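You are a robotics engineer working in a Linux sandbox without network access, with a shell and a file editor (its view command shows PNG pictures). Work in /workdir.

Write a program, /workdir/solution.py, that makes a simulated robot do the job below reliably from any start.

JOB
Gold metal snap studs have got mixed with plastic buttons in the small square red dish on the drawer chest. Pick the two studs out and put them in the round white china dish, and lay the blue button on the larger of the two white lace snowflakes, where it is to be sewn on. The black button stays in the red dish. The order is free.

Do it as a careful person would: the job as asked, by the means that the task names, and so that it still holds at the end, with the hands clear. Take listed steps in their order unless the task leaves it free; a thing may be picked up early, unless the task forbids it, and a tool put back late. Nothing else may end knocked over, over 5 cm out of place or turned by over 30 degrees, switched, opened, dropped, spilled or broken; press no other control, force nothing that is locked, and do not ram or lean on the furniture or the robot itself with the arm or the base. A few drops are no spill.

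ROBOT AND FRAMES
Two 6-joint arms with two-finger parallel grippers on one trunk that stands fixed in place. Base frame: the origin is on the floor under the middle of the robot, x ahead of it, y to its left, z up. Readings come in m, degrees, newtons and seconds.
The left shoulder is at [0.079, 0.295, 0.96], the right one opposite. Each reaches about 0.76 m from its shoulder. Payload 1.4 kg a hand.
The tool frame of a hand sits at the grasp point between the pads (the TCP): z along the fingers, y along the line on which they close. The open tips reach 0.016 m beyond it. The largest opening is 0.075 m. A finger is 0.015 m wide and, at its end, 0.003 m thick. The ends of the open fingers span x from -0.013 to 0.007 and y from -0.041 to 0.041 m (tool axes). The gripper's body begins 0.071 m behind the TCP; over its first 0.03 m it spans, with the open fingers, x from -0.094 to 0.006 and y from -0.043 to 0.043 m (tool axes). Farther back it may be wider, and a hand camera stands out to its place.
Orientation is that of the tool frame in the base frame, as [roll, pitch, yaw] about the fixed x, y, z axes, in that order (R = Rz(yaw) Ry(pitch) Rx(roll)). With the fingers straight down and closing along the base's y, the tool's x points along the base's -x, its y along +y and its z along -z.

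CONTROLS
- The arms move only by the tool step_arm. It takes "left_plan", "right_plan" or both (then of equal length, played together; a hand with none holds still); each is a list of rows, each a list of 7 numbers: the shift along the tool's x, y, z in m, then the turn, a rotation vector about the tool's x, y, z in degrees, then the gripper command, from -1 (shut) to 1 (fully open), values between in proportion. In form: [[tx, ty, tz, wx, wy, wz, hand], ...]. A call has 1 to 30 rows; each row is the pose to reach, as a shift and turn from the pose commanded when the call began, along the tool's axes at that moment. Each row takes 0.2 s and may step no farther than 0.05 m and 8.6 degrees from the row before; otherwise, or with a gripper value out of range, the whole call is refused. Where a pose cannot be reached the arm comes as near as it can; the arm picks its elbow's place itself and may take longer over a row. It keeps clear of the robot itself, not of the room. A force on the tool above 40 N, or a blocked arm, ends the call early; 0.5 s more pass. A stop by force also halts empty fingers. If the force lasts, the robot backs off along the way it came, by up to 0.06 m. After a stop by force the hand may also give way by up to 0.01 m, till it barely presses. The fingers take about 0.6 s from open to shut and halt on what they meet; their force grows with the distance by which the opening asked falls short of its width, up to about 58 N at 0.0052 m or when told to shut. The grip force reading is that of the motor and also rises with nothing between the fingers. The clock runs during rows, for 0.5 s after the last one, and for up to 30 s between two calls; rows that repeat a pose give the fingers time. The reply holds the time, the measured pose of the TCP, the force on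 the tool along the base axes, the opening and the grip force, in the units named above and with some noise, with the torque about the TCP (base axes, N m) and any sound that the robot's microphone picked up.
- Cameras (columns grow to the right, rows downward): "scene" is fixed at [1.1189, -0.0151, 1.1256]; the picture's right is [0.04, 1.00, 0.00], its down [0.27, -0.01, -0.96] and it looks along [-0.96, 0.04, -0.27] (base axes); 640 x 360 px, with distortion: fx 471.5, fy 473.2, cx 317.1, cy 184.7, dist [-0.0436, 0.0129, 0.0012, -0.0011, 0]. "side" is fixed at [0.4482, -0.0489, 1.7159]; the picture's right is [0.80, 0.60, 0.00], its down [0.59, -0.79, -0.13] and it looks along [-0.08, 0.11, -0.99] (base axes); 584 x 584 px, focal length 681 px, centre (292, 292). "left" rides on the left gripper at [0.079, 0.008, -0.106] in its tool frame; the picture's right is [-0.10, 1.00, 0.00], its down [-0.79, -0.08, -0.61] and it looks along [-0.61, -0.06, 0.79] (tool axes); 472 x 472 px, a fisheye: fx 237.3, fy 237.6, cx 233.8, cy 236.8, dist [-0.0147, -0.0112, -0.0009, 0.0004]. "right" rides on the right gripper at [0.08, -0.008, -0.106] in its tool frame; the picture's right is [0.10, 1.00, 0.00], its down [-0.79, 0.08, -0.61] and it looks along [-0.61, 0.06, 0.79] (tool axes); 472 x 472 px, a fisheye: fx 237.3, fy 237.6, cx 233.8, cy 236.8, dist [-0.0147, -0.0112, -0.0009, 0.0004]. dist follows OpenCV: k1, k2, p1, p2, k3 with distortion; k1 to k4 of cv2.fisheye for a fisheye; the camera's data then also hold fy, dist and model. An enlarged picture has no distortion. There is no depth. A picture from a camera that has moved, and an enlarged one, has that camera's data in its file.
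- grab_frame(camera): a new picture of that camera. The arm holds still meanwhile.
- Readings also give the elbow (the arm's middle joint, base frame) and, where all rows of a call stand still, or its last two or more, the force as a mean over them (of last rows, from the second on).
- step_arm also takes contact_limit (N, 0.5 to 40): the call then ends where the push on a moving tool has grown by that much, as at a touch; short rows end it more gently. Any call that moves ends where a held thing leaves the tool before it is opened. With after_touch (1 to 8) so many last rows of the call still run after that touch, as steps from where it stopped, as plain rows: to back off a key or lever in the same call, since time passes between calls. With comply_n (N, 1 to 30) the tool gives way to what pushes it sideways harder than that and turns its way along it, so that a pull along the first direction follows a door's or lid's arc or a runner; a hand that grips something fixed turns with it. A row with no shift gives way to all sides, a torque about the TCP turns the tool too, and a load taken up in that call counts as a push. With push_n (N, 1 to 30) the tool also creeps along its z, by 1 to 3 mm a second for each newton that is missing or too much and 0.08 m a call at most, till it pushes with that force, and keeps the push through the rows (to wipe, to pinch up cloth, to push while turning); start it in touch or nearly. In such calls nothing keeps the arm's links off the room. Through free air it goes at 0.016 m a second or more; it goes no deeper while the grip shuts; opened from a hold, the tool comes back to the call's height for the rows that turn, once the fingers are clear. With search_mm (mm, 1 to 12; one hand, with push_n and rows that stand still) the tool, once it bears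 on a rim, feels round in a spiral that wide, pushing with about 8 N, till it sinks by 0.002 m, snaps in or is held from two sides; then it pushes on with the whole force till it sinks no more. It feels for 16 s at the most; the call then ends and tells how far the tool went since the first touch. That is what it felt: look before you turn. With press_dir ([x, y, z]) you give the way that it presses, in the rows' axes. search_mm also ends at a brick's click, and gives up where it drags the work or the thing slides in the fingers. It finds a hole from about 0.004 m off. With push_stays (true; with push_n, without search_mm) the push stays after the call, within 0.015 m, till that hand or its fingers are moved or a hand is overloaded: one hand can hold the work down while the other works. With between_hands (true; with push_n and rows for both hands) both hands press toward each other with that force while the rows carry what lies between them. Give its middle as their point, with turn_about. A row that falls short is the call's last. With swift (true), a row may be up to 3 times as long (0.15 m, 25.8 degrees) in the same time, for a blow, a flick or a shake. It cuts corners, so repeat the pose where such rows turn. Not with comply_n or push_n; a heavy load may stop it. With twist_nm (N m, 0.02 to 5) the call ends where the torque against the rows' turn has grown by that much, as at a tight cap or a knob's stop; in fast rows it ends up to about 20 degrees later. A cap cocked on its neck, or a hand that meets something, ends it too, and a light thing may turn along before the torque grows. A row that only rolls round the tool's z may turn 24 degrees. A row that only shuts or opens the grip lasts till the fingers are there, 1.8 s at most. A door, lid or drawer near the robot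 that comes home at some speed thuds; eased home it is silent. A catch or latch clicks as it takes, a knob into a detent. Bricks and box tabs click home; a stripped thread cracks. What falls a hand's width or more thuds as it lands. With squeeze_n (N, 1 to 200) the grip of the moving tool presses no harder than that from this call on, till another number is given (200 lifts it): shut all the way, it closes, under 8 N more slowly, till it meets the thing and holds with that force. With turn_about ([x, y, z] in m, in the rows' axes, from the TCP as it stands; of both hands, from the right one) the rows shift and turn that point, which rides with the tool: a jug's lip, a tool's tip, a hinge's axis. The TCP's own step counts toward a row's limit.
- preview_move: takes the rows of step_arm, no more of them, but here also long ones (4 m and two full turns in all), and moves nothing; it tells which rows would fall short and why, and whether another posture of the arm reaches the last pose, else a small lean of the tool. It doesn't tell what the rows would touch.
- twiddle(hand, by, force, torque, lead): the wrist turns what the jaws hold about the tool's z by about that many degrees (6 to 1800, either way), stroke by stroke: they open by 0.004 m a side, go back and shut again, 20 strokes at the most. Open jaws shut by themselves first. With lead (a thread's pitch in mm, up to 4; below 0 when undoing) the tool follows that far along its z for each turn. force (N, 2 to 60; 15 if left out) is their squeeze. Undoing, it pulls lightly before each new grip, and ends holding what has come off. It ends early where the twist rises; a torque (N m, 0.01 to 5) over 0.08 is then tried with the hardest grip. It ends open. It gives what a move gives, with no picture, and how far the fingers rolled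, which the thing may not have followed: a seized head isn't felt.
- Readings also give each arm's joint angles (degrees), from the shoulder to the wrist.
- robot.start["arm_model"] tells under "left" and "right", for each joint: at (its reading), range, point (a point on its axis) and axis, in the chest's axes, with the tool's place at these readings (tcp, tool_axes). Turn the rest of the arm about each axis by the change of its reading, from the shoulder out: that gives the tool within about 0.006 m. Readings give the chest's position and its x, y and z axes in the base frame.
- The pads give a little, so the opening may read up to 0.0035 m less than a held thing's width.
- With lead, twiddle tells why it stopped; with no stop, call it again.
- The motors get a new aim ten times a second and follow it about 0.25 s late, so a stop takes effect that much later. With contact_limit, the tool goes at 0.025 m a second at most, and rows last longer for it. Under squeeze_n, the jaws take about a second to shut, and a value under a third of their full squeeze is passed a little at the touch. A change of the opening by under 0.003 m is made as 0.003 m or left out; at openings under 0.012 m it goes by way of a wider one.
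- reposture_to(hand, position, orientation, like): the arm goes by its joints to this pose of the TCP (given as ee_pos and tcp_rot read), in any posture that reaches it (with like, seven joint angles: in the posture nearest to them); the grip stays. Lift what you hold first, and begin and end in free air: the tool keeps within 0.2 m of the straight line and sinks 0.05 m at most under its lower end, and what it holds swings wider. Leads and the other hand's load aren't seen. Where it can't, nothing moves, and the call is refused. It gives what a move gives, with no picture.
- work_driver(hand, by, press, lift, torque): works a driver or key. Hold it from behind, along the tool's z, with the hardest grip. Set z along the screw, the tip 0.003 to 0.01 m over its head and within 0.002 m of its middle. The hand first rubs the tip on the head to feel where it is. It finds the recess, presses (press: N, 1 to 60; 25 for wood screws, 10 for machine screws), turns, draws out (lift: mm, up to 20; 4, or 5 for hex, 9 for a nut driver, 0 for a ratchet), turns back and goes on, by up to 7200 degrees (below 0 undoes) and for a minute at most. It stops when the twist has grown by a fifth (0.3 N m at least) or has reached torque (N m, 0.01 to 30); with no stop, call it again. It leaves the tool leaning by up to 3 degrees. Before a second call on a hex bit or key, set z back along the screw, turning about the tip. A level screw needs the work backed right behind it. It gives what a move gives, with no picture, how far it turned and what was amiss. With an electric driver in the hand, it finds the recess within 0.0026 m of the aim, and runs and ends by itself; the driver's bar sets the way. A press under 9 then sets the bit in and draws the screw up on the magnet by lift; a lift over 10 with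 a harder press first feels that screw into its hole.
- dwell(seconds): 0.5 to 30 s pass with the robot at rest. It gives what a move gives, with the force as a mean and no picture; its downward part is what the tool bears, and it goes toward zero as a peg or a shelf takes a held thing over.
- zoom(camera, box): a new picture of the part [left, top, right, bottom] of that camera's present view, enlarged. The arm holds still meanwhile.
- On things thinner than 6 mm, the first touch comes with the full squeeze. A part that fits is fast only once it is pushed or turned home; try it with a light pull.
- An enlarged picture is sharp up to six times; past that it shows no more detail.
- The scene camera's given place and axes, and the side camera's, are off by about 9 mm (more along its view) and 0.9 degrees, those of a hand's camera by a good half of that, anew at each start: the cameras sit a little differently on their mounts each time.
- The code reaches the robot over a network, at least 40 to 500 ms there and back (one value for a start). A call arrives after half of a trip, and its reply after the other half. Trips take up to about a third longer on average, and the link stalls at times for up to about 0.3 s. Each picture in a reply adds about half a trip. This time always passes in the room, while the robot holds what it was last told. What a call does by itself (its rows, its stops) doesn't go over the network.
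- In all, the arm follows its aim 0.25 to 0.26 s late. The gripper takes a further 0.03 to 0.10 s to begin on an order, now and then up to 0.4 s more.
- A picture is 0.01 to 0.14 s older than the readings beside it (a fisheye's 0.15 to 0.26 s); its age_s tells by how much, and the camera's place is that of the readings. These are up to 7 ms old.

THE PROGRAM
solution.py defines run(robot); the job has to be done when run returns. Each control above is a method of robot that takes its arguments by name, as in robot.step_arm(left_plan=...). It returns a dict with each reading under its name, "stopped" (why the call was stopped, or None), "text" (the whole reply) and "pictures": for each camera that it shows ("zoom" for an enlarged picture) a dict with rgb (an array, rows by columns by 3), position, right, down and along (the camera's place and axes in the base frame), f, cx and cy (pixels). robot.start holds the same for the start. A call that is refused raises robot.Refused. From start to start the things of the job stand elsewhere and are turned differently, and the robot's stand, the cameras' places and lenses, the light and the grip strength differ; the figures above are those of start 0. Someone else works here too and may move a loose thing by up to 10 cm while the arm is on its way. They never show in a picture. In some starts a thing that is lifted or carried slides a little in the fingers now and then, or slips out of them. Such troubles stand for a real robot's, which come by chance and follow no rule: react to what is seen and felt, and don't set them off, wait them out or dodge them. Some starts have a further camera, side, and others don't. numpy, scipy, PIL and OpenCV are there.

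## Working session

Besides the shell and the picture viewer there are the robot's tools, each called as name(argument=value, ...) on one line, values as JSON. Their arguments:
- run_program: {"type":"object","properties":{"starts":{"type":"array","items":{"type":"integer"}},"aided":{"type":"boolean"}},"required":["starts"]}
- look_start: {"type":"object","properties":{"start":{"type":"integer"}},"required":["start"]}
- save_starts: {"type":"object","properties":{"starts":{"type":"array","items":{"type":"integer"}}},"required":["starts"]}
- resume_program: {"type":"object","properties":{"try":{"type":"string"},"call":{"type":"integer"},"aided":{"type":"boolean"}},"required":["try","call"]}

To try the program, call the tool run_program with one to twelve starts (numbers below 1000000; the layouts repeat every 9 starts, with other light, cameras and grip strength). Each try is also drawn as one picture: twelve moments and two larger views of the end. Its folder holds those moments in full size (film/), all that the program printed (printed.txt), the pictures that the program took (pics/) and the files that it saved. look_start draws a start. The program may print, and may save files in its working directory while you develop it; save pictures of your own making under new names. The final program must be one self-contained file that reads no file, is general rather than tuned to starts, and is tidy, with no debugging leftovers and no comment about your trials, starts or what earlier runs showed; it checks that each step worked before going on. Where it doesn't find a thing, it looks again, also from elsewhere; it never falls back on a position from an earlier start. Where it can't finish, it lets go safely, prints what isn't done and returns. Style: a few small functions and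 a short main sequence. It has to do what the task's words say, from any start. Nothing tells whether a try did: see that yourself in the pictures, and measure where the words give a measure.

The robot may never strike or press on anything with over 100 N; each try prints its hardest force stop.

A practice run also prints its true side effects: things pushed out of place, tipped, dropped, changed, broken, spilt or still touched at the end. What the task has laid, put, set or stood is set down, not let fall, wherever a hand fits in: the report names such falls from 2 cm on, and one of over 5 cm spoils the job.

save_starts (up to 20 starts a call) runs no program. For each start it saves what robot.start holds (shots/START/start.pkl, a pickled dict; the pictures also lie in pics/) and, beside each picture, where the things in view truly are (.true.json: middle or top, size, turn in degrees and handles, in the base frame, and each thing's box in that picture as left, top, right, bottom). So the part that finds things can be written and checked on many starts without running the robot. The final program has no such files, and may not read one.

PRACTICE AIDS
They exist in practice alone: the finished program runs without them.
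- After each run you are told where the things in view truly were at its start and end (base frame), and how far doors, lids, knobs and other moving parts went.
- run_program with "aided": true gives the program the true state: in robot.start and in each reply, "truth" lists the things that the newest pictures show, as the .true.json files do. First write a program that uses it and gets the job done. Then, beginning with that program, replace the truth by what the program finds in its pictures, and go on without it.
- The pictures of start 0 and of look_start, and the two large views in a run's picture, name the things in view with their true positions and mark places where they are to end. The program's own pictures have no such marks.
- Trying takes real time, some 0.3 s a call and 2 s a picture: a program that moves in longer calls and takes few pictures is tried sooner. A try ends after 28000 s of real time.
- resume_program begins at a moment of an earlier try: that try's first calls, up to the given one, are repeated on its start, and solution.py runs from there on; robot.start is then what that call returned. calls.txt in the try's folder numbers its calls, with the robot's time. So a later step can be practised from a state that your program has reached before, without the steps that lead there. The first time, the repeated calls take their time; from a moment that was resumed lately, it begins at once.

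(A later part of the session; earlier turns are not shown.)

View /workdir/dev/m_side.png

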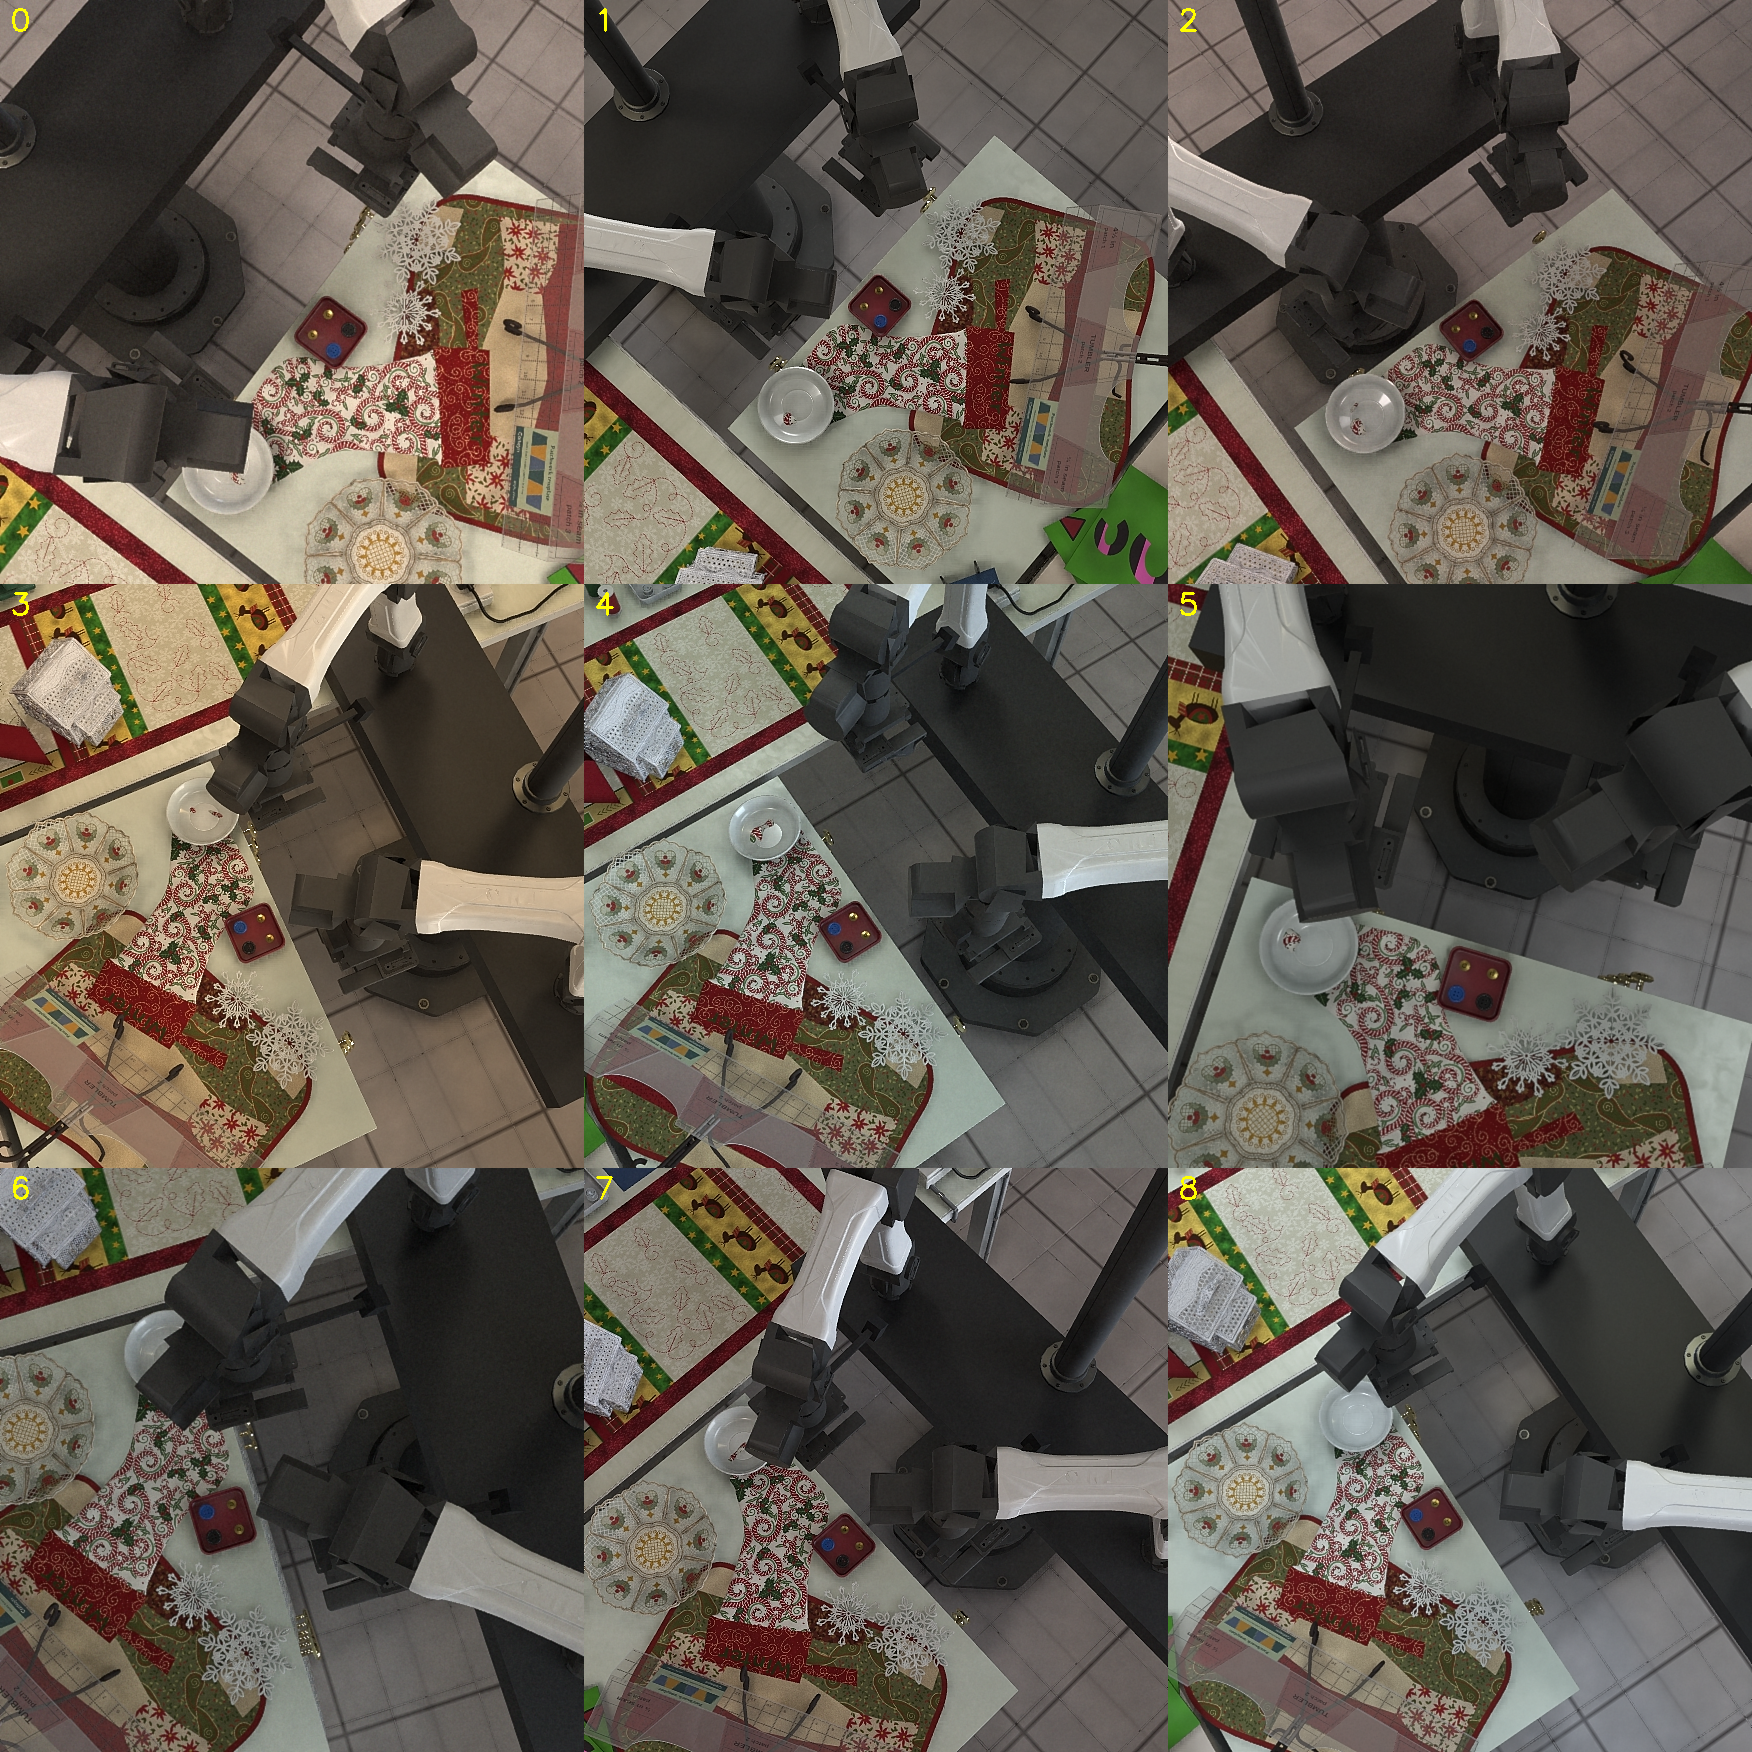

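View /workdir/dev/m_scene.png

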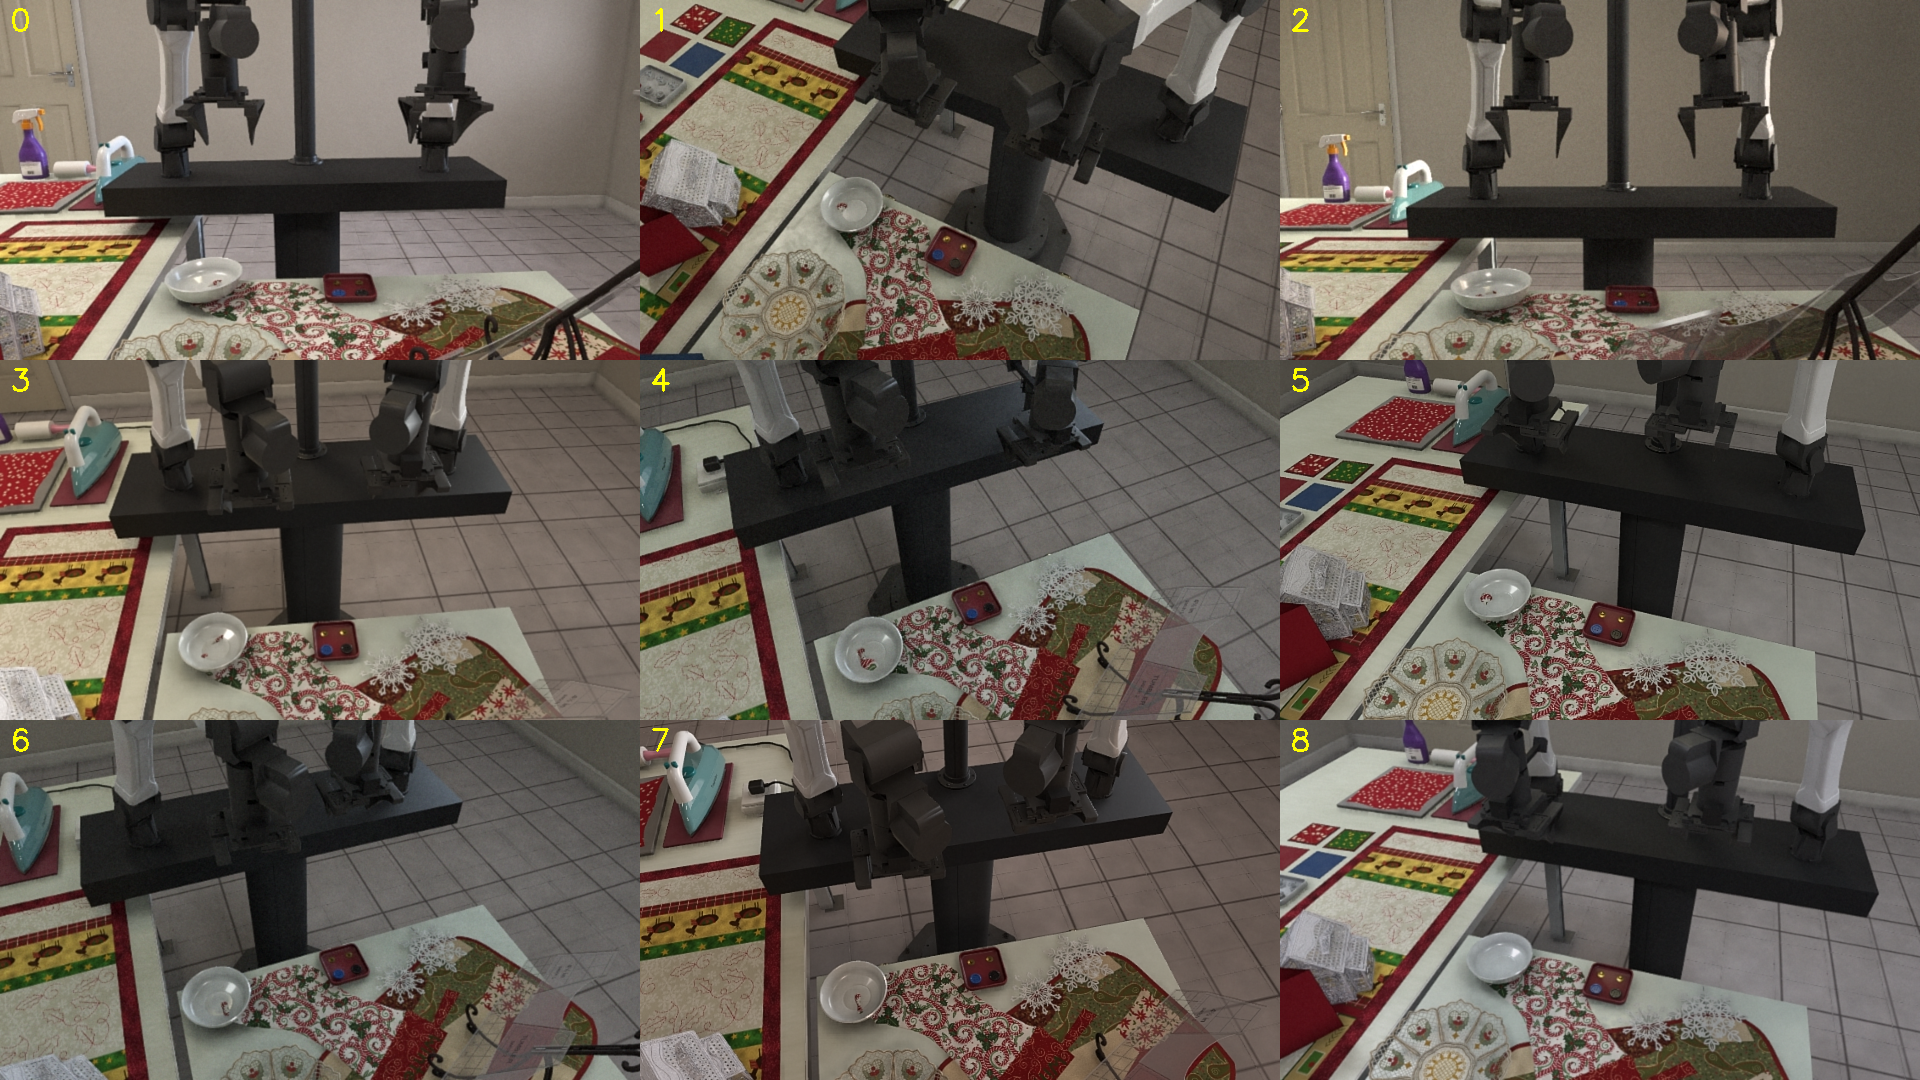

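View /workdir/dev/m_left.png

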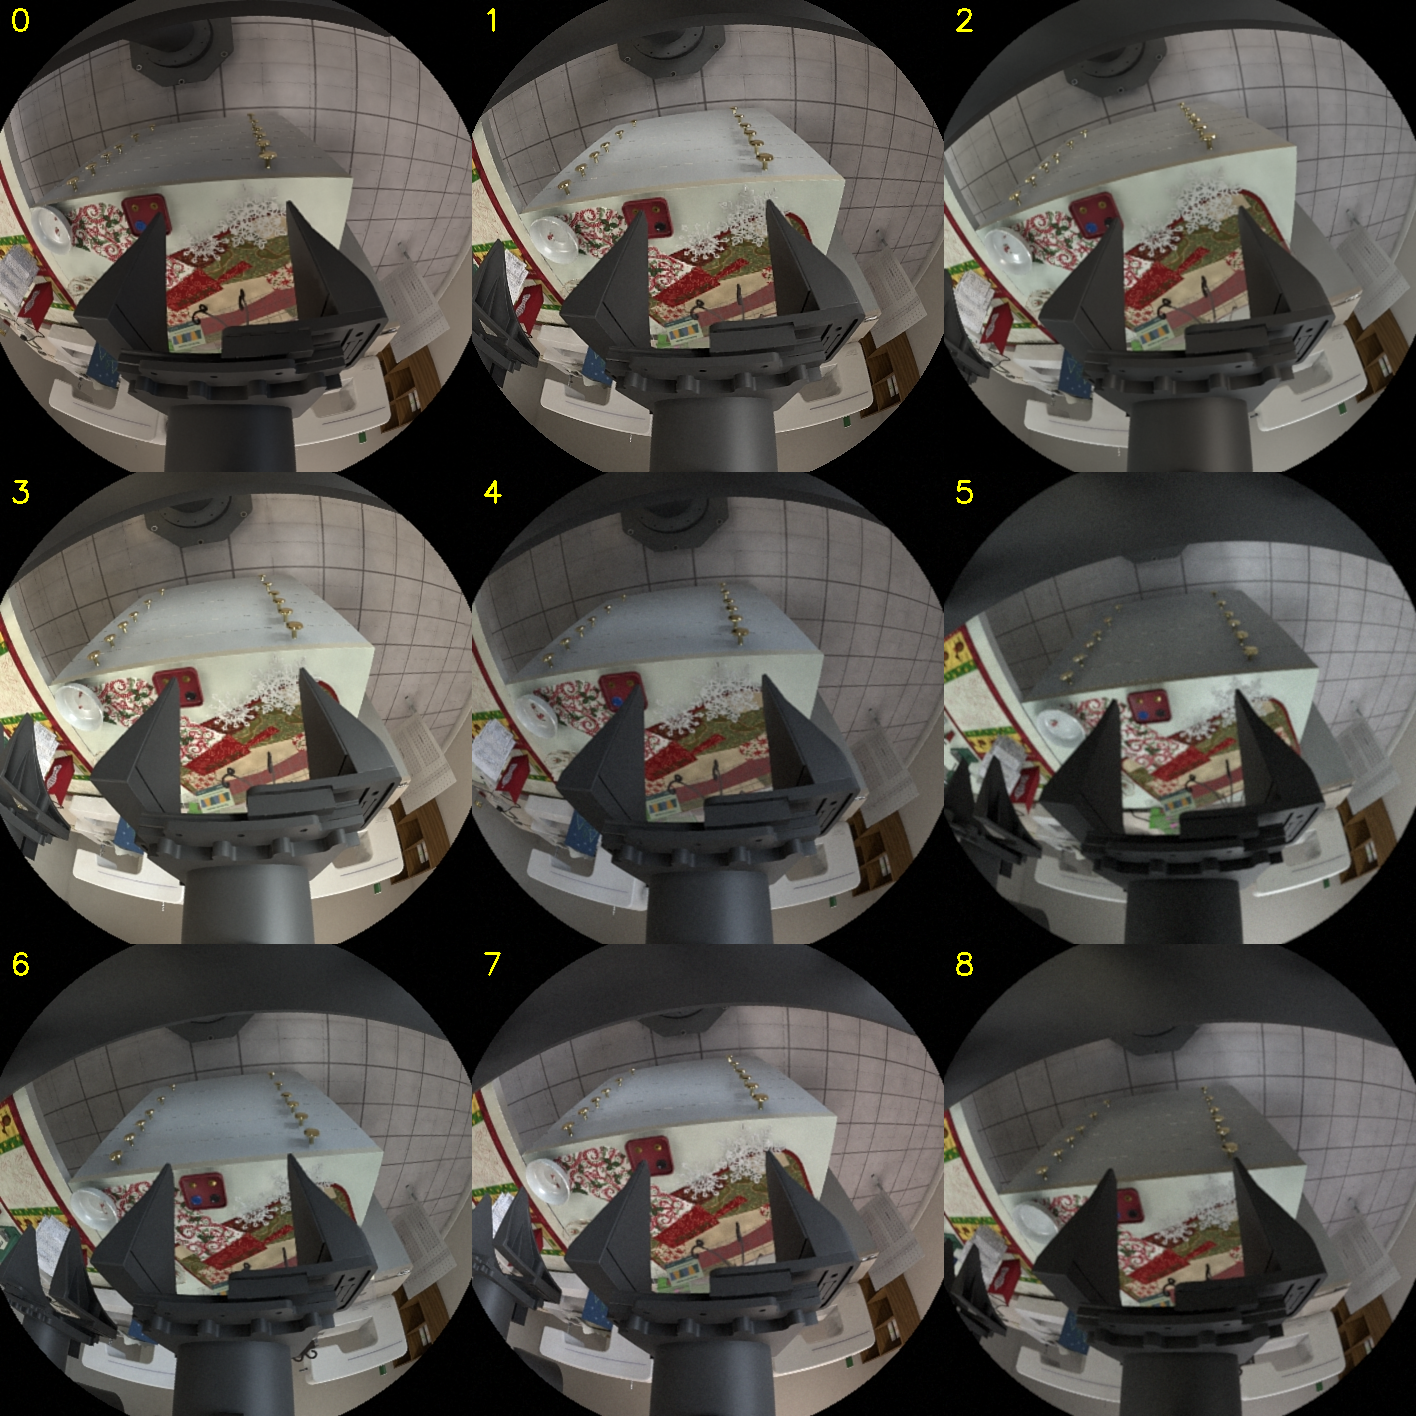

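View /workdir/dev/m_right.png

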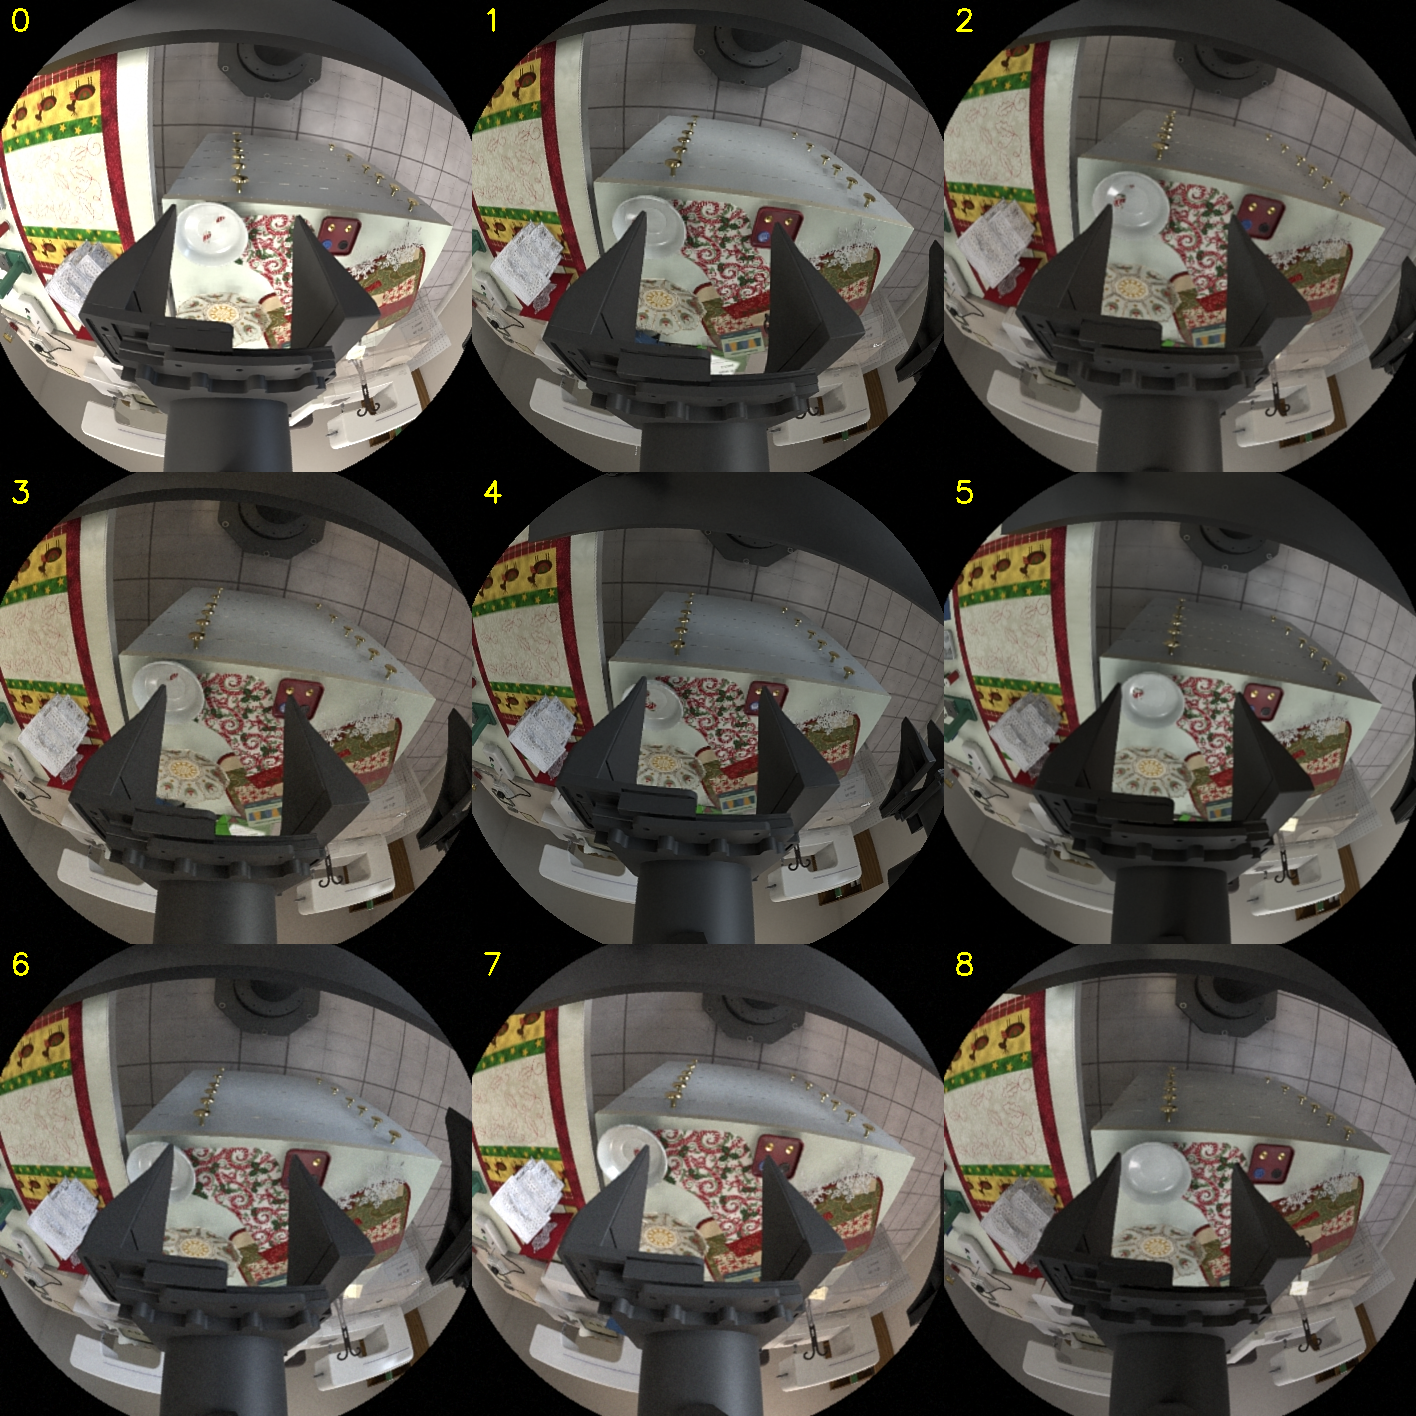

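```bash
cd /workdir && python3 -c "
import pickle,numpy as np
from scipy.spatial.transform import Rotation as R
np.set_printoptions(precision=4,suppress=True,linewidth=200)
for s in range(20):
    st=pickle.load(open(f'shots/{s}/start.pkl','rb'))
    P=st['pictures']
    print(s,list(P),'scene',P['scene']['position'],P['scene']['f'],P['scene']['rgb'].shape, 'side',P['side']['f'] if 'side' in P else None, st['left_tcp_rot'],st['right_tcp_rot'])
    for h in ('left','right'):
        M=R.from_euler('xyz',st[h+'_tcp_rot'],degrees=True).as_matrix()
        p=P[h]
        print('    ',h,M.T@(p['position']-st[h+'_ee_pos']),M.T@p['along'],M.T@p['right'],p['f'],p['cx'],p['cy'],p['dist'],p['rgb'].shape)
"
```

```text
0 ['scene', 'right', 'left', 'side'] scene [ 1.1189 -0.0151  1.1256] 471.5 (360, 640, 3) side 681.1 [-179.6, 0.1, 179.9] [179.2, 0.3, -179.9]
     left [ 0.0793  0.0079 -0.1061] [-0.6066 -0.0593  0.7928] [-0.0957  0.9954  0.0013] 237.3 233.8 236.8 [-0.0147 -0.0112 -0.0009  0.0004] (472, 472, 3)
     right [ 0.0808 -0.0074 -0.1051] [-0.6077  0.0594  0.792 ] [0.0984 0.9952 0.0008] 237.3 233.8 236.8 [-0.0147 -0.0112 -0.0009  0.0004] (472, 472, 3)
1 ['scene', 'right', 'left', 'side'] scene [0.7955 0.1819 1.5778] 471.5 (360, 640, 3) side 802.3 [-179.6, -0.1, 179.7] [-179.9, 0.3, -179.7]
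     left [ 0.0793  0.0077 -0.1062] [-0.6096 -0.0573  0.7907] [-0.0956  0.9954 -0.0015] 237.3 233.8 236.8 [-0.0147 -0.0112 -0.0009  0.0004] (472, 472, 3)
     right [ 0.0809 -0.0075 -0.105 ] [-0.6096  0.061   0.7904] [ 0.0979  0.9952 -0.0011] 237.3 233.8 236.8 [-0.0147 -0.0112 -0.0009  0.0004] (472, 472, 3)
2 ['scene', 'right', 'left', 'side'] scene [ 1.093  -0.019   1.0617] 471.5 (360, 640, 3) side 802.3 [-179.7, 0.3, 180.0] [179.5, 0.0, 179.8]
     left [ 0.0793  0.0075 -0.1059] [-0.609  -0.0582  0.791 ] [-0.0961  0.9954 -0.0009] 237.3 233.8 236.8 [-0.0147 -0.0112 -0.0009  0.0004] (472, 472, 3)
     right [ 0.0807 -0.0073 -0.1049] [-0.6094  0.0601  0.7907] [0.0984 0.9952 0.0002] 237.3 233.8 236.8 [-0.0147 -0.0112 -0.0009  0.0004] (472, 472, 3)
3 ['scene', 'right', 'left', 'side'] scene [ 0.935  -0.0541  1.4649] 471.5 (360, 640, 3) side 802.3 [179.3, -0.5, 179.8] [-179.9, 0.4, -179.9]
     left [ 0.0791  0.0078 -0.1062] [-0.6065 -0.0593  0.7929] [-0.0965  0.9954  0.0005] 237.3 233.8 236.8 [-0.0147 -0.0112 -0.0009  0.0004] (472, 472, 3)
     right [ 0.0806 -0.0075 -0.1051] [-0.6064  0.0608  0.7928] [ 0.0993  0.9951 -0.0003] 237.3 233.8 236.8 [-0.0147 -0.0112 -0.0009  0.0004] (472, 472, 3)
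4 ['scene', 'right', 'left', 'side'] scene [ 0.8615 -0.253   1.5195] 439.5 (360, 640, 3) side 802.3 [-179.8, 0.1, 179.8] [179.7, -0.1, 179.9]
     left [ 0.0795  0.0078 -0.106 ] [-0.6081 -0.0579  0.7917] [-0.0966  0.9953 -0.0014] 237.3 233.8 236.8 [-0.0147 -0.0112 -0.0009  0.0004] (472, 472, 3)
     right [ 0.081  -0.0076 -0.1048] [-0.6092  0.0604  0.7907] [ 0.0977  0.9952 -0.0009] 237.3 233.8 236.8 [-0.0147 -0.0112 -0.0009  0.0004] (472, 472, 3)
5 ['scene', 'right', 'left', 'side'] scene [0.9701 0.1491 1.413 ] 471.5 (360, 640, 3) side 762.7 [-179.6, -0.2, 179.8] [180.0, 0.9, -179.9]
     left [ 0.0795  0.008  -0.1061] [-0.6099 -0.0596  0.7903] [-0.0968  0.9954  0.0003] 237.3 233.8 236.8 [-0.0147 -0.0112 -0.0009  0.0004] (472, 472, 3)
     right [ 0.0808 -0.0075 -0.1053] [-0.6091  0.0594  0.7909] [0.0987 0.9951 0.0011] 237.3 233.8 236.8 [-0.0147 -0.0112 -0.0009  0.0004] (472, 472, 3)
6 ['scene', 'right', 'left', 'side'] scene [ 0.9244 -0.2249  1.4807] 462.4 (360, 640, 3) side 705.4 [-179.5, -0.1, 180.0] [179.7, 0.2, -179.8]
     left [ 0.0794  0.0076 -0.1061] [-0.6092 -0.059   0.7909] [-0.0969  0.9953 -0.0005] 237.3 233.8 236.8 [-0.0147 -0.0112 -0.0009  0.0004] (472, 472, 3)
     right [ 0.0806 -0.0075 -0.105 ] [-0.61    0.0596  0.7902] [0.098  0.9952 0.0006] 237.3 233.8 236.8 [-0.0147 -0.0112 -0.0009  0.0004] (472, 472, 3)
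7 ['scene', 'right', 'left', 'side'] scene [ 0.8139 -0.1647  1.5475] 471.5 (360, 640, 3) side 802.3 [180.0, 0.5, 179.9] [-179.9, 0.3, -179.9]
     left [ 0.0792  0.0078 -0.106 ] [-0.6084 -0.0596  0.7913] [-0.0988  0.9951 -0.0009] 237.3 233.8 236.8 [-0.0147 -0.0112 -0.0009  0.0004] (472, 472, 3)
     right [ 0.0808 -0.0076 -0.105 ] [-0.6085  0.0602  0.7913] [ 0.0979  0.9952 -0.0006] 237.3 233.8 236.8 [-0.0147 -0.0112 -0.0009  0.0004] (472, 472, 3)
8 ['scene', 'right', 'left', 'side'] scene [0.9739 0.0922 1.4094] 451.2 (360, 640, 3) side 802.3 [-179.4, -0.2, 179.7] [179.6, 0.2, 179.9]
     left [ 0.0793  0.0079 -0.1061] [-0.6093 -0.059   0.7907] [-0.0981  0.9952 -0.0014] 237.3 233.8 236.8 [-0.0147 -0.0112 -0.0009  0.0004] (472, 472, 3)
     right [ 0.0806 -0.0073 -0.1048] [-0.6096  0.0593  0.7905] [ 0.0954  0.9955 -0.0011] 237.3 233.8 236.8 [-0.0147 -0.0112 -0.0009  0.0004] (472, 472, 3)
9 ['scene', 'right', 'left', 'side'] scene [ 0.7977 -0.0762  1.5824] 471.5 (360, 640, 3) side 802.3 [-179.6, 0.0, 179.8] [179.6, 0.6, -179.8]
     left [ 0.0793  0.0079 -0.1062] [-0.6089 -0.0611  0.7908] [-0.0986  0.9952  0.001 ] 237.3 233.8 236.8 [-0.0147 -0.0112 -0.0009  0.0004] (472, 472, 3)
     right [ 0.0808 -0.0076 -0.1052] [-0.6088  0.0582  0.7912] [0.096  0.9954 0.0006] 237.3 233.8 236.8 [-0.0147 -0.0112 -0.0009  0.0004] (472, 472, 3)
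10 ['scene', 'right', 'left', 'side'] scene [ 1.122  -0.0845  1.1435] 471.5 (360, 640, 3) side 767.5 [180.0, 0.1, 179.8] [-179.9, 0.3, -179.7]
     left [ 0.0796  0.0078 -0.106 ] [-0.6073 -0.0584  0.7924] [-0.0949  0.9955  0.0006] 237.3 233.8 236.8 [-0.0147 -0.0112 -0.0009  0.0004] (472, 472, 3)
     right [ 0.0805 -0.0074 -0.1049] [-0.6073  0.0598  0.7921] [0.0988 0.9951 0.0006] 237.3 233.8 236.8 [-0.0147 -0.0112 -0.0009  0.0004] (472, 472, 3)
11 ['scene', 'right', 'left', 'side'] scene [ 1.2282 -0.0896  1.6188] 471.5 (360, 640, 3) side 775.7 [-179.9, 0.4, -180.0] [179.5, 0.0, 179.9]
     left [ 0.0793  0.0081 -0.106 ] [-0.609  -0.0604  0.7909] [-0.0978  0.9952  0.0007] 237.3 233.8 236.8 [-0.0147 -0.0112 -0.0009  0.0004] (472, 472, 3)
     right [ 0.0806 -0.0074 -0.1049] [-0.6092  0.0593  0.7908] [0.0972 0.9953 0.0003] 237.3 233.8 236.8 [-0.0147 -0.0112 -0.0009  0.0004] (472, 472, 3)
12 ['scene', 'right', 'left', 'side'] scene [1.0898 0.1363 1.1709] 468.5 (360, 640, 3) side 632.8 [179.7, -0.9, 179.9] [-179.9, 0.3, -179.9]
     left [ 0.0794  0.0078 -0.1059] [-0.6082 -0.0593  0.7915] [-0.0981  0.9952 -0.0007] 237.3 233.8 236.8 [-0.0147 -0.0112 -0.0009  0.0004] (472, 472, 3)
     right [ 0.0809 -0.0076 -0.105 ] [-0.6094  0.0603  0.7907] [ 0.0967  0.9953 -0.0015] 237.3 233.8 236.8 [-0.0147 -0.0112 -0.0009  0.0004] (472, 472, 3)
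13 ['scene', 'right', 'left', 'side'] scene [ 0.8144 -0.0091  1.5867] 471.5 (360, 640, 3) side 802.3 [179.8, 0.3, 180.0] [179.6, -0.1, -179.9]
     left [ 0.0794  0.0077 -0.1061] [-0.609  -0.0607  0.7908] [-0.0982  0.9952  0.0006] 237.3 233.8 236.8 [-0.0147 -0.0112 -0.0009  0.0004] (472, 472, 3)
     right [ 0.0809 -0.0077 -0.1052] [-0.6085  0.0587  0.7914] [0.0964 0.9953 0.0002] 237.3 233.8 236.8 [-0.0147 -0.0112 -0.0009  0.0004] (472, 472, 3)
14 ['scene', 'right', 'left', 'side'] scene [ 0.7536 -0.3308  1.5372] 401.7 (360, 640, 3) side 802.3 [-179.7, -0.2, 179.8] [179.3, 0.4, -179.9]
     left [ 0.0796  0.0078 -0.106 ] [-0.6103 -0.0584  0.79  ] [-0.0971  0.9953 -0.0015] 237.3 233.8 236.8 [-0.0147 -0.0112 -0.0009  0.0004] (472, 472, 3)
     right [ 0.0809 -0.0073 -0.1052] [-0.6095  0.0603  0.7905] [ 0.097   0.9954 -0.0012] 237.3 233.8 236.8 [-0.0147 -0.0112 -0.0009  0.0004] (472, 472, 3)
15 ['scene', 'right', 'left', 'side'] scene [0.6943 0.4258 1.519 ] 392.1 (360, 640, 3) side 802.3 [-179.5, -0.1, 179.9] [179.4, 0.1, -179.8]
     left [ 0.0795  0.008  -0.1057] [-0.6088 -0.0612  0.791 ] [-0.0979  0.9952  0.0016] 237.3 233.8 236.8 [-0.0147 -0.0112 -0.0009  0.0004] (472, 472, 3)
     right [ 0.0808 -0.0073 -0.1049] [-0.6091  0.0578  0.791 ] [0.0967 0.9954 0.0018] 237.3 233.8 236.8 [-0.0147 -0.0112 -0.0009  0.0004] (472, 472, 3)
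16 ['scene', 'right', 'left', 'side'] scene [ 1.0719 -0.0477  1.1618] 471.5 (360, 640, 3) side 609.9 [-179.7, 0.1, -180.0] [179.5, 0.1, 179.9]
     left [ 0.0794  0.0079 -0.1062] [-0.6093 -0.0605  0.7906] [-0.0991  0.995  -0.0002] 237.3 233.8 236.8 [-0.0147 -0.0112 -0.0009  0.0004] (472, 472, 3)
     right [ 0.0785 -0.0074 -0.1021] [-0.609   0.0594  0.7909] [0.097  0.9953 0.0001] 237.3 233.8 236.8 [-0.0147 -0.0112 -0.0009  0.0004] (472, 472, 3)
17 ['scene', 'right', 'left', 'side'] scene [1.1263 0.0226 1.0879] 471.5 (360, 640, 3) side 616.6 [-179.4, 0.0, 179.7] [179.5, 0.2, 180.0]
     left [ 0.0792  0.0078 -0.1062] [-0.6094 -0.059   0.7907] [-0.0978  0.9953 -0.0011] 237.3 233.8 236.8 [-0.0147 -0.0112 -0.0009  0.0004] (472, 472, 3)
     right [ 0.0808 -0.0076 -0.1051] [-0.6099  0.0593  0.7902] [ 0.0967  0.9953 -0.0003] 237.3 233.8 236.8 [-0.0147 -0.0112 -0.0009  0.0004] (472, 472, 3)
18 ['scene', 'right', 'left', 'side'] scene [1.1078 0.1734 1.1307] 471.5 (360, 640, 3) side 611.1 [179.9, 0.2, 179.8] [179.8, 0.6, -179.9]
     left [ 0.0795  0.008  -0.1063] [-0.6087 -0.0584  0.7912] [-0.097   0.9952 -0.0012] 237.3 233.8 236.8 [-0.0147 -0.0112 -0.0009  0.0004] (472, 472, 3)
     right [ 0.0807 -0.0073 -0.1049] [-0.6088  0.0594  0.7911] [ 0.0968  0.9953 -0.0003] 237.3 233.8 236.8 [-0.0147 -0.0112 -0.0009  0.0004] (472, 472, 3)
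19 ['scene', 'right', 'left', 'side'] scene [1.1142 0.1083 1.1546] 471.5 (360, 640, 3) side 802.3 [-179.7, -0.2, 179.8] [179.6, -0.1, -179.8]
     left [ 0.0794  0.0076 -0.1063] [-0.6106 -0.059   0.7897] [-0.0965  0.9954 -0.0002] 237.3 233.8 236.8 [-0.0147 -0.0112 -0.0009  0.0004] (472, 472, 3)
     right [ 0.0806 -0.0074 -0.1049] [-0.6103  0.0597  0.79  ] [0.0984 0.9952 0.0009] 237.3 233.8 236.8 [-0.0147 -0.0112 -0.0009  0.0004] (472, 472, 3)
```

```bash
cd /workdir && cat > solution.py <<'E'
import numpy as np, pickle
from scipy.spatial.transform import Rotation as Rot
DOWN=np.diag([-1.,1,-1])
LOG=[]
class Arm:
    def __init__(s,robot,side):
        s.robot,s.side=robot,side; s.r=robot.start; s.p,s.R=s.read(); s.R=DOWN.copy(); s.g=1.
    def read(s):
        return np.array(s.r[s.side+'_ee_pos']),Rot.from_euler('xyz',s.r[s.side+'_tcp_rot'],degrees=True).as_matrix()
    def move(s,p=None,R=None,gap=None,step=0.03,hold=1,**kw):
        p=s.p if p is None else np.array(p,float); R=s.R if R is None else R
        if gap is not None: s.g=gap/0.075*2-1
        d=s.R.T@(p-s.p); w=Rot.from_matrix(s.R.T@R).as_rotvec(degrees=True)
        n=int(max(1,np.ceil(np.linalg.norm(d)/step),np.ceil(np.linalg.norm(w)/7)))
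        rows=[[*(d*min(1,k/n)),*(w*min(1,k/n)),s.g] for k in range(1,n+1+hold)]
        s.r=s.robot.step_arm(**{s.side+'_plan':[[float(x) for x in r] for r in rows]},**kw)
        s.p,s.R=p,R
        q,Q=s.read()
        print(s.side,'cmd',p.round(4),'err',((q-p)*1000).round(1),Rot.from_matrix(Q@R.T).as_rotvec(degrees=True).round(1),'F',s.r[s.side+'_wrist_force'],'gap',s.r[s.side+'_finger_gap'],s.r['stopped'],s.r['t'],list(s.r['pictures']))
        return s.r
def keep(tag,r):
    LOG.append((tag,r)); return r
def run(robot):
    T={t['name']:t for t in robot.start['truth']} if isinstance(robot.start['truth'],list) else {t['name']:t for t in robot.start['truth']['things']}
    d=np.array(T['stud dish']['centre'])
    keep('start',robot.start)
    L=Arm(robot,'left');Rr=Arm(robot,'right')
    r=keep('z',robot.zoom(camera='left',box=[140,130,330,320])); print(r['text']); print({k:v for k,v in r.items() if k not in('text','pictures','truth')}); print({k:(v if k!='rgb' else v.shape) for k,v in r['pictures']['zoom'].items()})
    r=keep('m',Rr.move([0.3,-0.3,0.99])); print(r['text'])
    for off in ([0,0.1,0.15],[0,0,0.15],[0,-0.08,0.15],[0.05,0,0.15],[0,0,0.10],[0,0,0.06]):
        keep('m',L.move(d+off))
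        r=keep('g',robot.grab_frame(camera='left'))
    print(r['text'])
    for gap in (0.075,0.05,0.03,0.0):
        keep('m',L.move(gap=gap,hold=2))
        keep('z',robot.zoom(camera='left',box=[140,120,330,310]))
    keep('z',robot.zoom(camera='left',box=[190,170,270,250]))
    keep('m',L.move(gap=0.03,hold=2))
    keep('z',robot.zoom(camera='scene',box=[270,210,430,310]))
    keep('m',L.move(R=Rot.from_euler('z',-80,degrees=True).as_matrix()@DOWN))
    keep('z',robot.zoom(camera='scene',box=[270,210,430,310]))
    keep('z',robot.zoom(camera='scene',box=[200,110,520,310]))
    keep('g',robot.grab_frame(camera='left'))
    keep('m',L.move(d+[0,0,0.15],R=DOWN))
    pickle.dump(LOG,open('log.pkl','wb'))
E
```

```text
(no output)
```

run_program(starts=[0], aided=true)

```text
start 0: the program ran to its end; ended at 32 s after 30 calls; force stops 0; side effects: none; picture: runs/002_start0/film.png
truly, at the start (base frame, m): snap stud middle [0.432, 0.078, 0.767], turned -90.0 degrees; bead dish middle [0.447, -0.167, 0.78], turned -96.0 degrees; snap stud middle [0.432, 0.042, 0.767], turned -90.0 degrees; button middle [0.468, 0.042, 0.767], turned -90.0 degrees; large lace snowflake middle [0.47, 0.241, 0.763], turned -78.0 degrees; button middle [0.468, 0.078, 0.766], turned -90.0 degrees; stud dish middle [0.45, 0.06, 0.767], turned -90.0 degrees; small lace snowflake middle [0.516, 0.145, 0.763], turned -85.0 degrees; christmas stocking middle [0.55, -0.011, 0.762], its own corners [[0.562, 0.219, 0.763], [0.433, -0.162, 0.761], [0.731, 0.046, 0.763], [0.643, 0.174, 0.764]], 100% lying open; top chest drawer middle [0.568, 0.08, 0.684], slid to 0.0 (shut 0.0, open 0.344); tumbler ruler middle [0.733, 0.201, 0.859], turned -62.0 degrees; quilted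 placemat middle [0.68, 0.177, 0.761], its own corners [[0.472, 0.325, 0.762], [0.614, -0.054, 0.762], [0.899, 0.032, 0.762], [0.744, 0.41, 0.762]], 100% lying open; lace bowl middle [0.68, -0.141, 0.778], turned -78.0 degrees; wrought easel middle [0.747, 0.204, 0.887], turned -62.0 degrees; lace house middle [0.574, -0.443, 0.813], turned -57.0 degrees
truly, at the end (base frame, m): snap stud middle [0.432, 0.078, 0.767], turned -90.0 degrees; bead dish middle [0.447, -0.167, 0.78], turned -96.0 degrees; snap stud middle [0.432, 0.042, 0.767], turned -90.0 degrees; button middle [0.468, 0.042, 0.767], turned -90.0 degrees; large lace snowflake middle [0.47, 0.241, 0.763], turned -78.0 degrees; stud dish middle [0.45, 0.06, 0.767], turned -90.0 degrees; button middle [0.468, 0.078, 0.766], turned -90.0 degrees; small lace snowflake middle [0.516, 0.145, 0.763], turned -85.0 degrees; christmas stocking middle [0.55, -0.011, 0.762], its own corners [[0.562, 0.219, 0.763], [0.433, -0.162, 0.761], [0.731, 0.046, 0.763], [0.643, 0.174, 0.764]], 100% lying open; top chest drawer middle [0.568, 0.08, 0.684], slid to 0.0 (shut 0.0, open 0.344); quilted placemat middle [0.68, 0.177, 0.761], its own corners [[0.472, 0.325, 0.762], [0.614, -0.054, 0.762], [0.899, 0.032, 0.762], [0.744, 0.41, 0.762]], 100% lying open; tumbler ruler middle [0.733, 0.201, 0.859], turned -62.0 degrees; second chest drawer middle [0.568, 0.08, 0.601], slid to 0.0 (shut 0.0, open 0.344); wrought easel middle [0.747, 0.204, 0.887], turned -62.0 degrees; lace house middle [0.574, -0.443, 0.813], turned -57.0 degrees; table runner middle [0.493, -0.505, 0.746], its own corners [[0.04, -0.328, 0.746], [0.04, -0.69, 0.746], [0.946, -0.69, 0.746], [0.946, -0.312, 0.746]], 100% lying open
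truly, parts that move: top chest drawer slides from 0 (shut) to 344 (open) mm: 0 at the start, 0 to 0 on the way, 0 at the end; second chest drawer slides from 0 (shut) to 344 (open) mm: 0 at the start, 0 to 0 on the way, 0 at the end; third chest drawer slides from 0 (shut) to 344 (open) mm: 0 at the start, 0 to 0 on the way, 0 at the end
own': array([ 0.788 , -0.0715,  0.6115]), 'along': array([ 0.608 , -0.0655, -0.7913]), 'f': 511.9, 'cx': 232.3, 'cy': 268.6, 'age_s': 0.224, 'rgb': (472, 472, 3)}
right cmd [ 0.3  -0.3   0.99] err [ 2.3 -0.3 -1.9] [ 0.3  0.1 -0.1] F [4.0, 0.7, 1.4] gap 0.0749 None 2.5 []
t: 2.5
left_ee_pos: [0.3307, 0.2149, 0.9881]
left_tcp_rot: [-179.6, 0.1, -180.0]
left_wrist_force: [-0.6, -0.1, -0.5]
left_ft_torque: [-0.01, 0.01, 0.03]
left_finger_gap: 0.0749
left_finger_force: 0.0
left_joint angles: [14.9, 11.6, 0.0, 89.9, 78.3, 89.6, 14.9]
left_elbow: [0.1311, 0.281, 1.2191]
right_ee_pos: [0.3023, -0.3003, 0.9881]
right_tcp_rot: [179.7, -0.1, 179.9]
right_wrist_force: [4.0, 0.7, 1.4]
right_ft_torque: [-0.05, 0.01, 0.01]
right_finger_gap: 0.0749
right_finger_force: 0.1
right_joint angles: [-0.2, 3.2, 0.0, 99.5, 77.5, 89.7, -0.2]
right_elbow: [0.0952, -0.2998, 1.2241]
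right joints allow a turn about the tool's z of: [120.0, -120.0]
chest position: [-0.0001, 0.0, 0.9601]
chest axes: [[1.0, 0.0, 0.0], [0.0, 1.0, 0.0], [0.0, 0.0, 1.0]]
left cmd [0.45  0.16  0.917] err [0.9 1.2 2.8] [-0.7 -0.7 -0.2] F [-5.7, 2.4, -1.3] gap 0.0749 None 4.4 []
left cmd [0.45  0.06  0.917] err [-0.3  8.6  2. ] [-0.9 -0.6 -0.3] F [-2.9, 2.3, -0.7] gap 0.0749 None 6.4 []
left cmd [ 0.45  -0.02   0.917] err [-2.3 82.3 -2.2] [-1.  -0.5 -0. ] F [-4.1, 3.6, -1.1] gap 0.0749 None 7.7 []
left cmd [0.5   0.06  0.917] err [-34.6  30.1   0.8] [-1.2 -1.2  0.4] F [-8.6, 2.5, -1.3] gap 0.0749 None 9.2 []
left cmd [0.45  0.06  0.867] err [-34.1  32.1  -7.6] [-0.6  0.1  0. ] F [5.2, -2.1, -0.5] gap 0.0749 None 11.2 []
left cmd [0.45  0.06  0.827] err [-30.9  29.7   4.5] [-1.3 -1.8 -0.1] F [0.5, 0.4, 1.8] gap 0.0749 None 12.9 []
taken
left cmd [0.45  0.06  0.827] err [-30.9  29.7   4.5] [-1.3 -1.8 -0.1] F [0.1, 0.3, 2.3] gap 0.0749 None 14.7 []
left cmd [0.45  0.06  0.827] err [-31.5  30.    3.9] [-1.3 -1.7 -0.1] F [-0.8, -0.6, 1.1] gap 0.0499 None 17.0 []
left cmd [0.45  0.06  0.827] err [-32.8  30.6   1. ] [-1.  -1.2 -0.1] F [-2.4, 2.2, 0.7] gap 0.0301 None 18.9 []
left cmd [0.45  0.06  0.827] err [-32.4  30.7   0.9] [-1.1 -1.3 -0.1] F [0.6, -0.5, 0.9] gap 0.0 None 20.9 []
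left cmd [0.45  0.06  0.827] err [-32.9  30.9   0.5] [-1.1 -1.2 -0.1] F [1.3, -0.7, 2.1] gap 0.0301 None 23.2 []
left cmd [0.45  0.06  0.827] err [-35.4  31.7  -7.3] [-0.5 -0.4  0.7] F [5.3, -3.1, -0.9] gap 0.0301 None 26.9 []
left cmd [0.45  0.06  0.917] err [-38.1  29.7  -9.7] [-0.4 -0.2 -0.7] F [1.3, -1.0, -0.1] gap 0.0301 None 31.4 []
```

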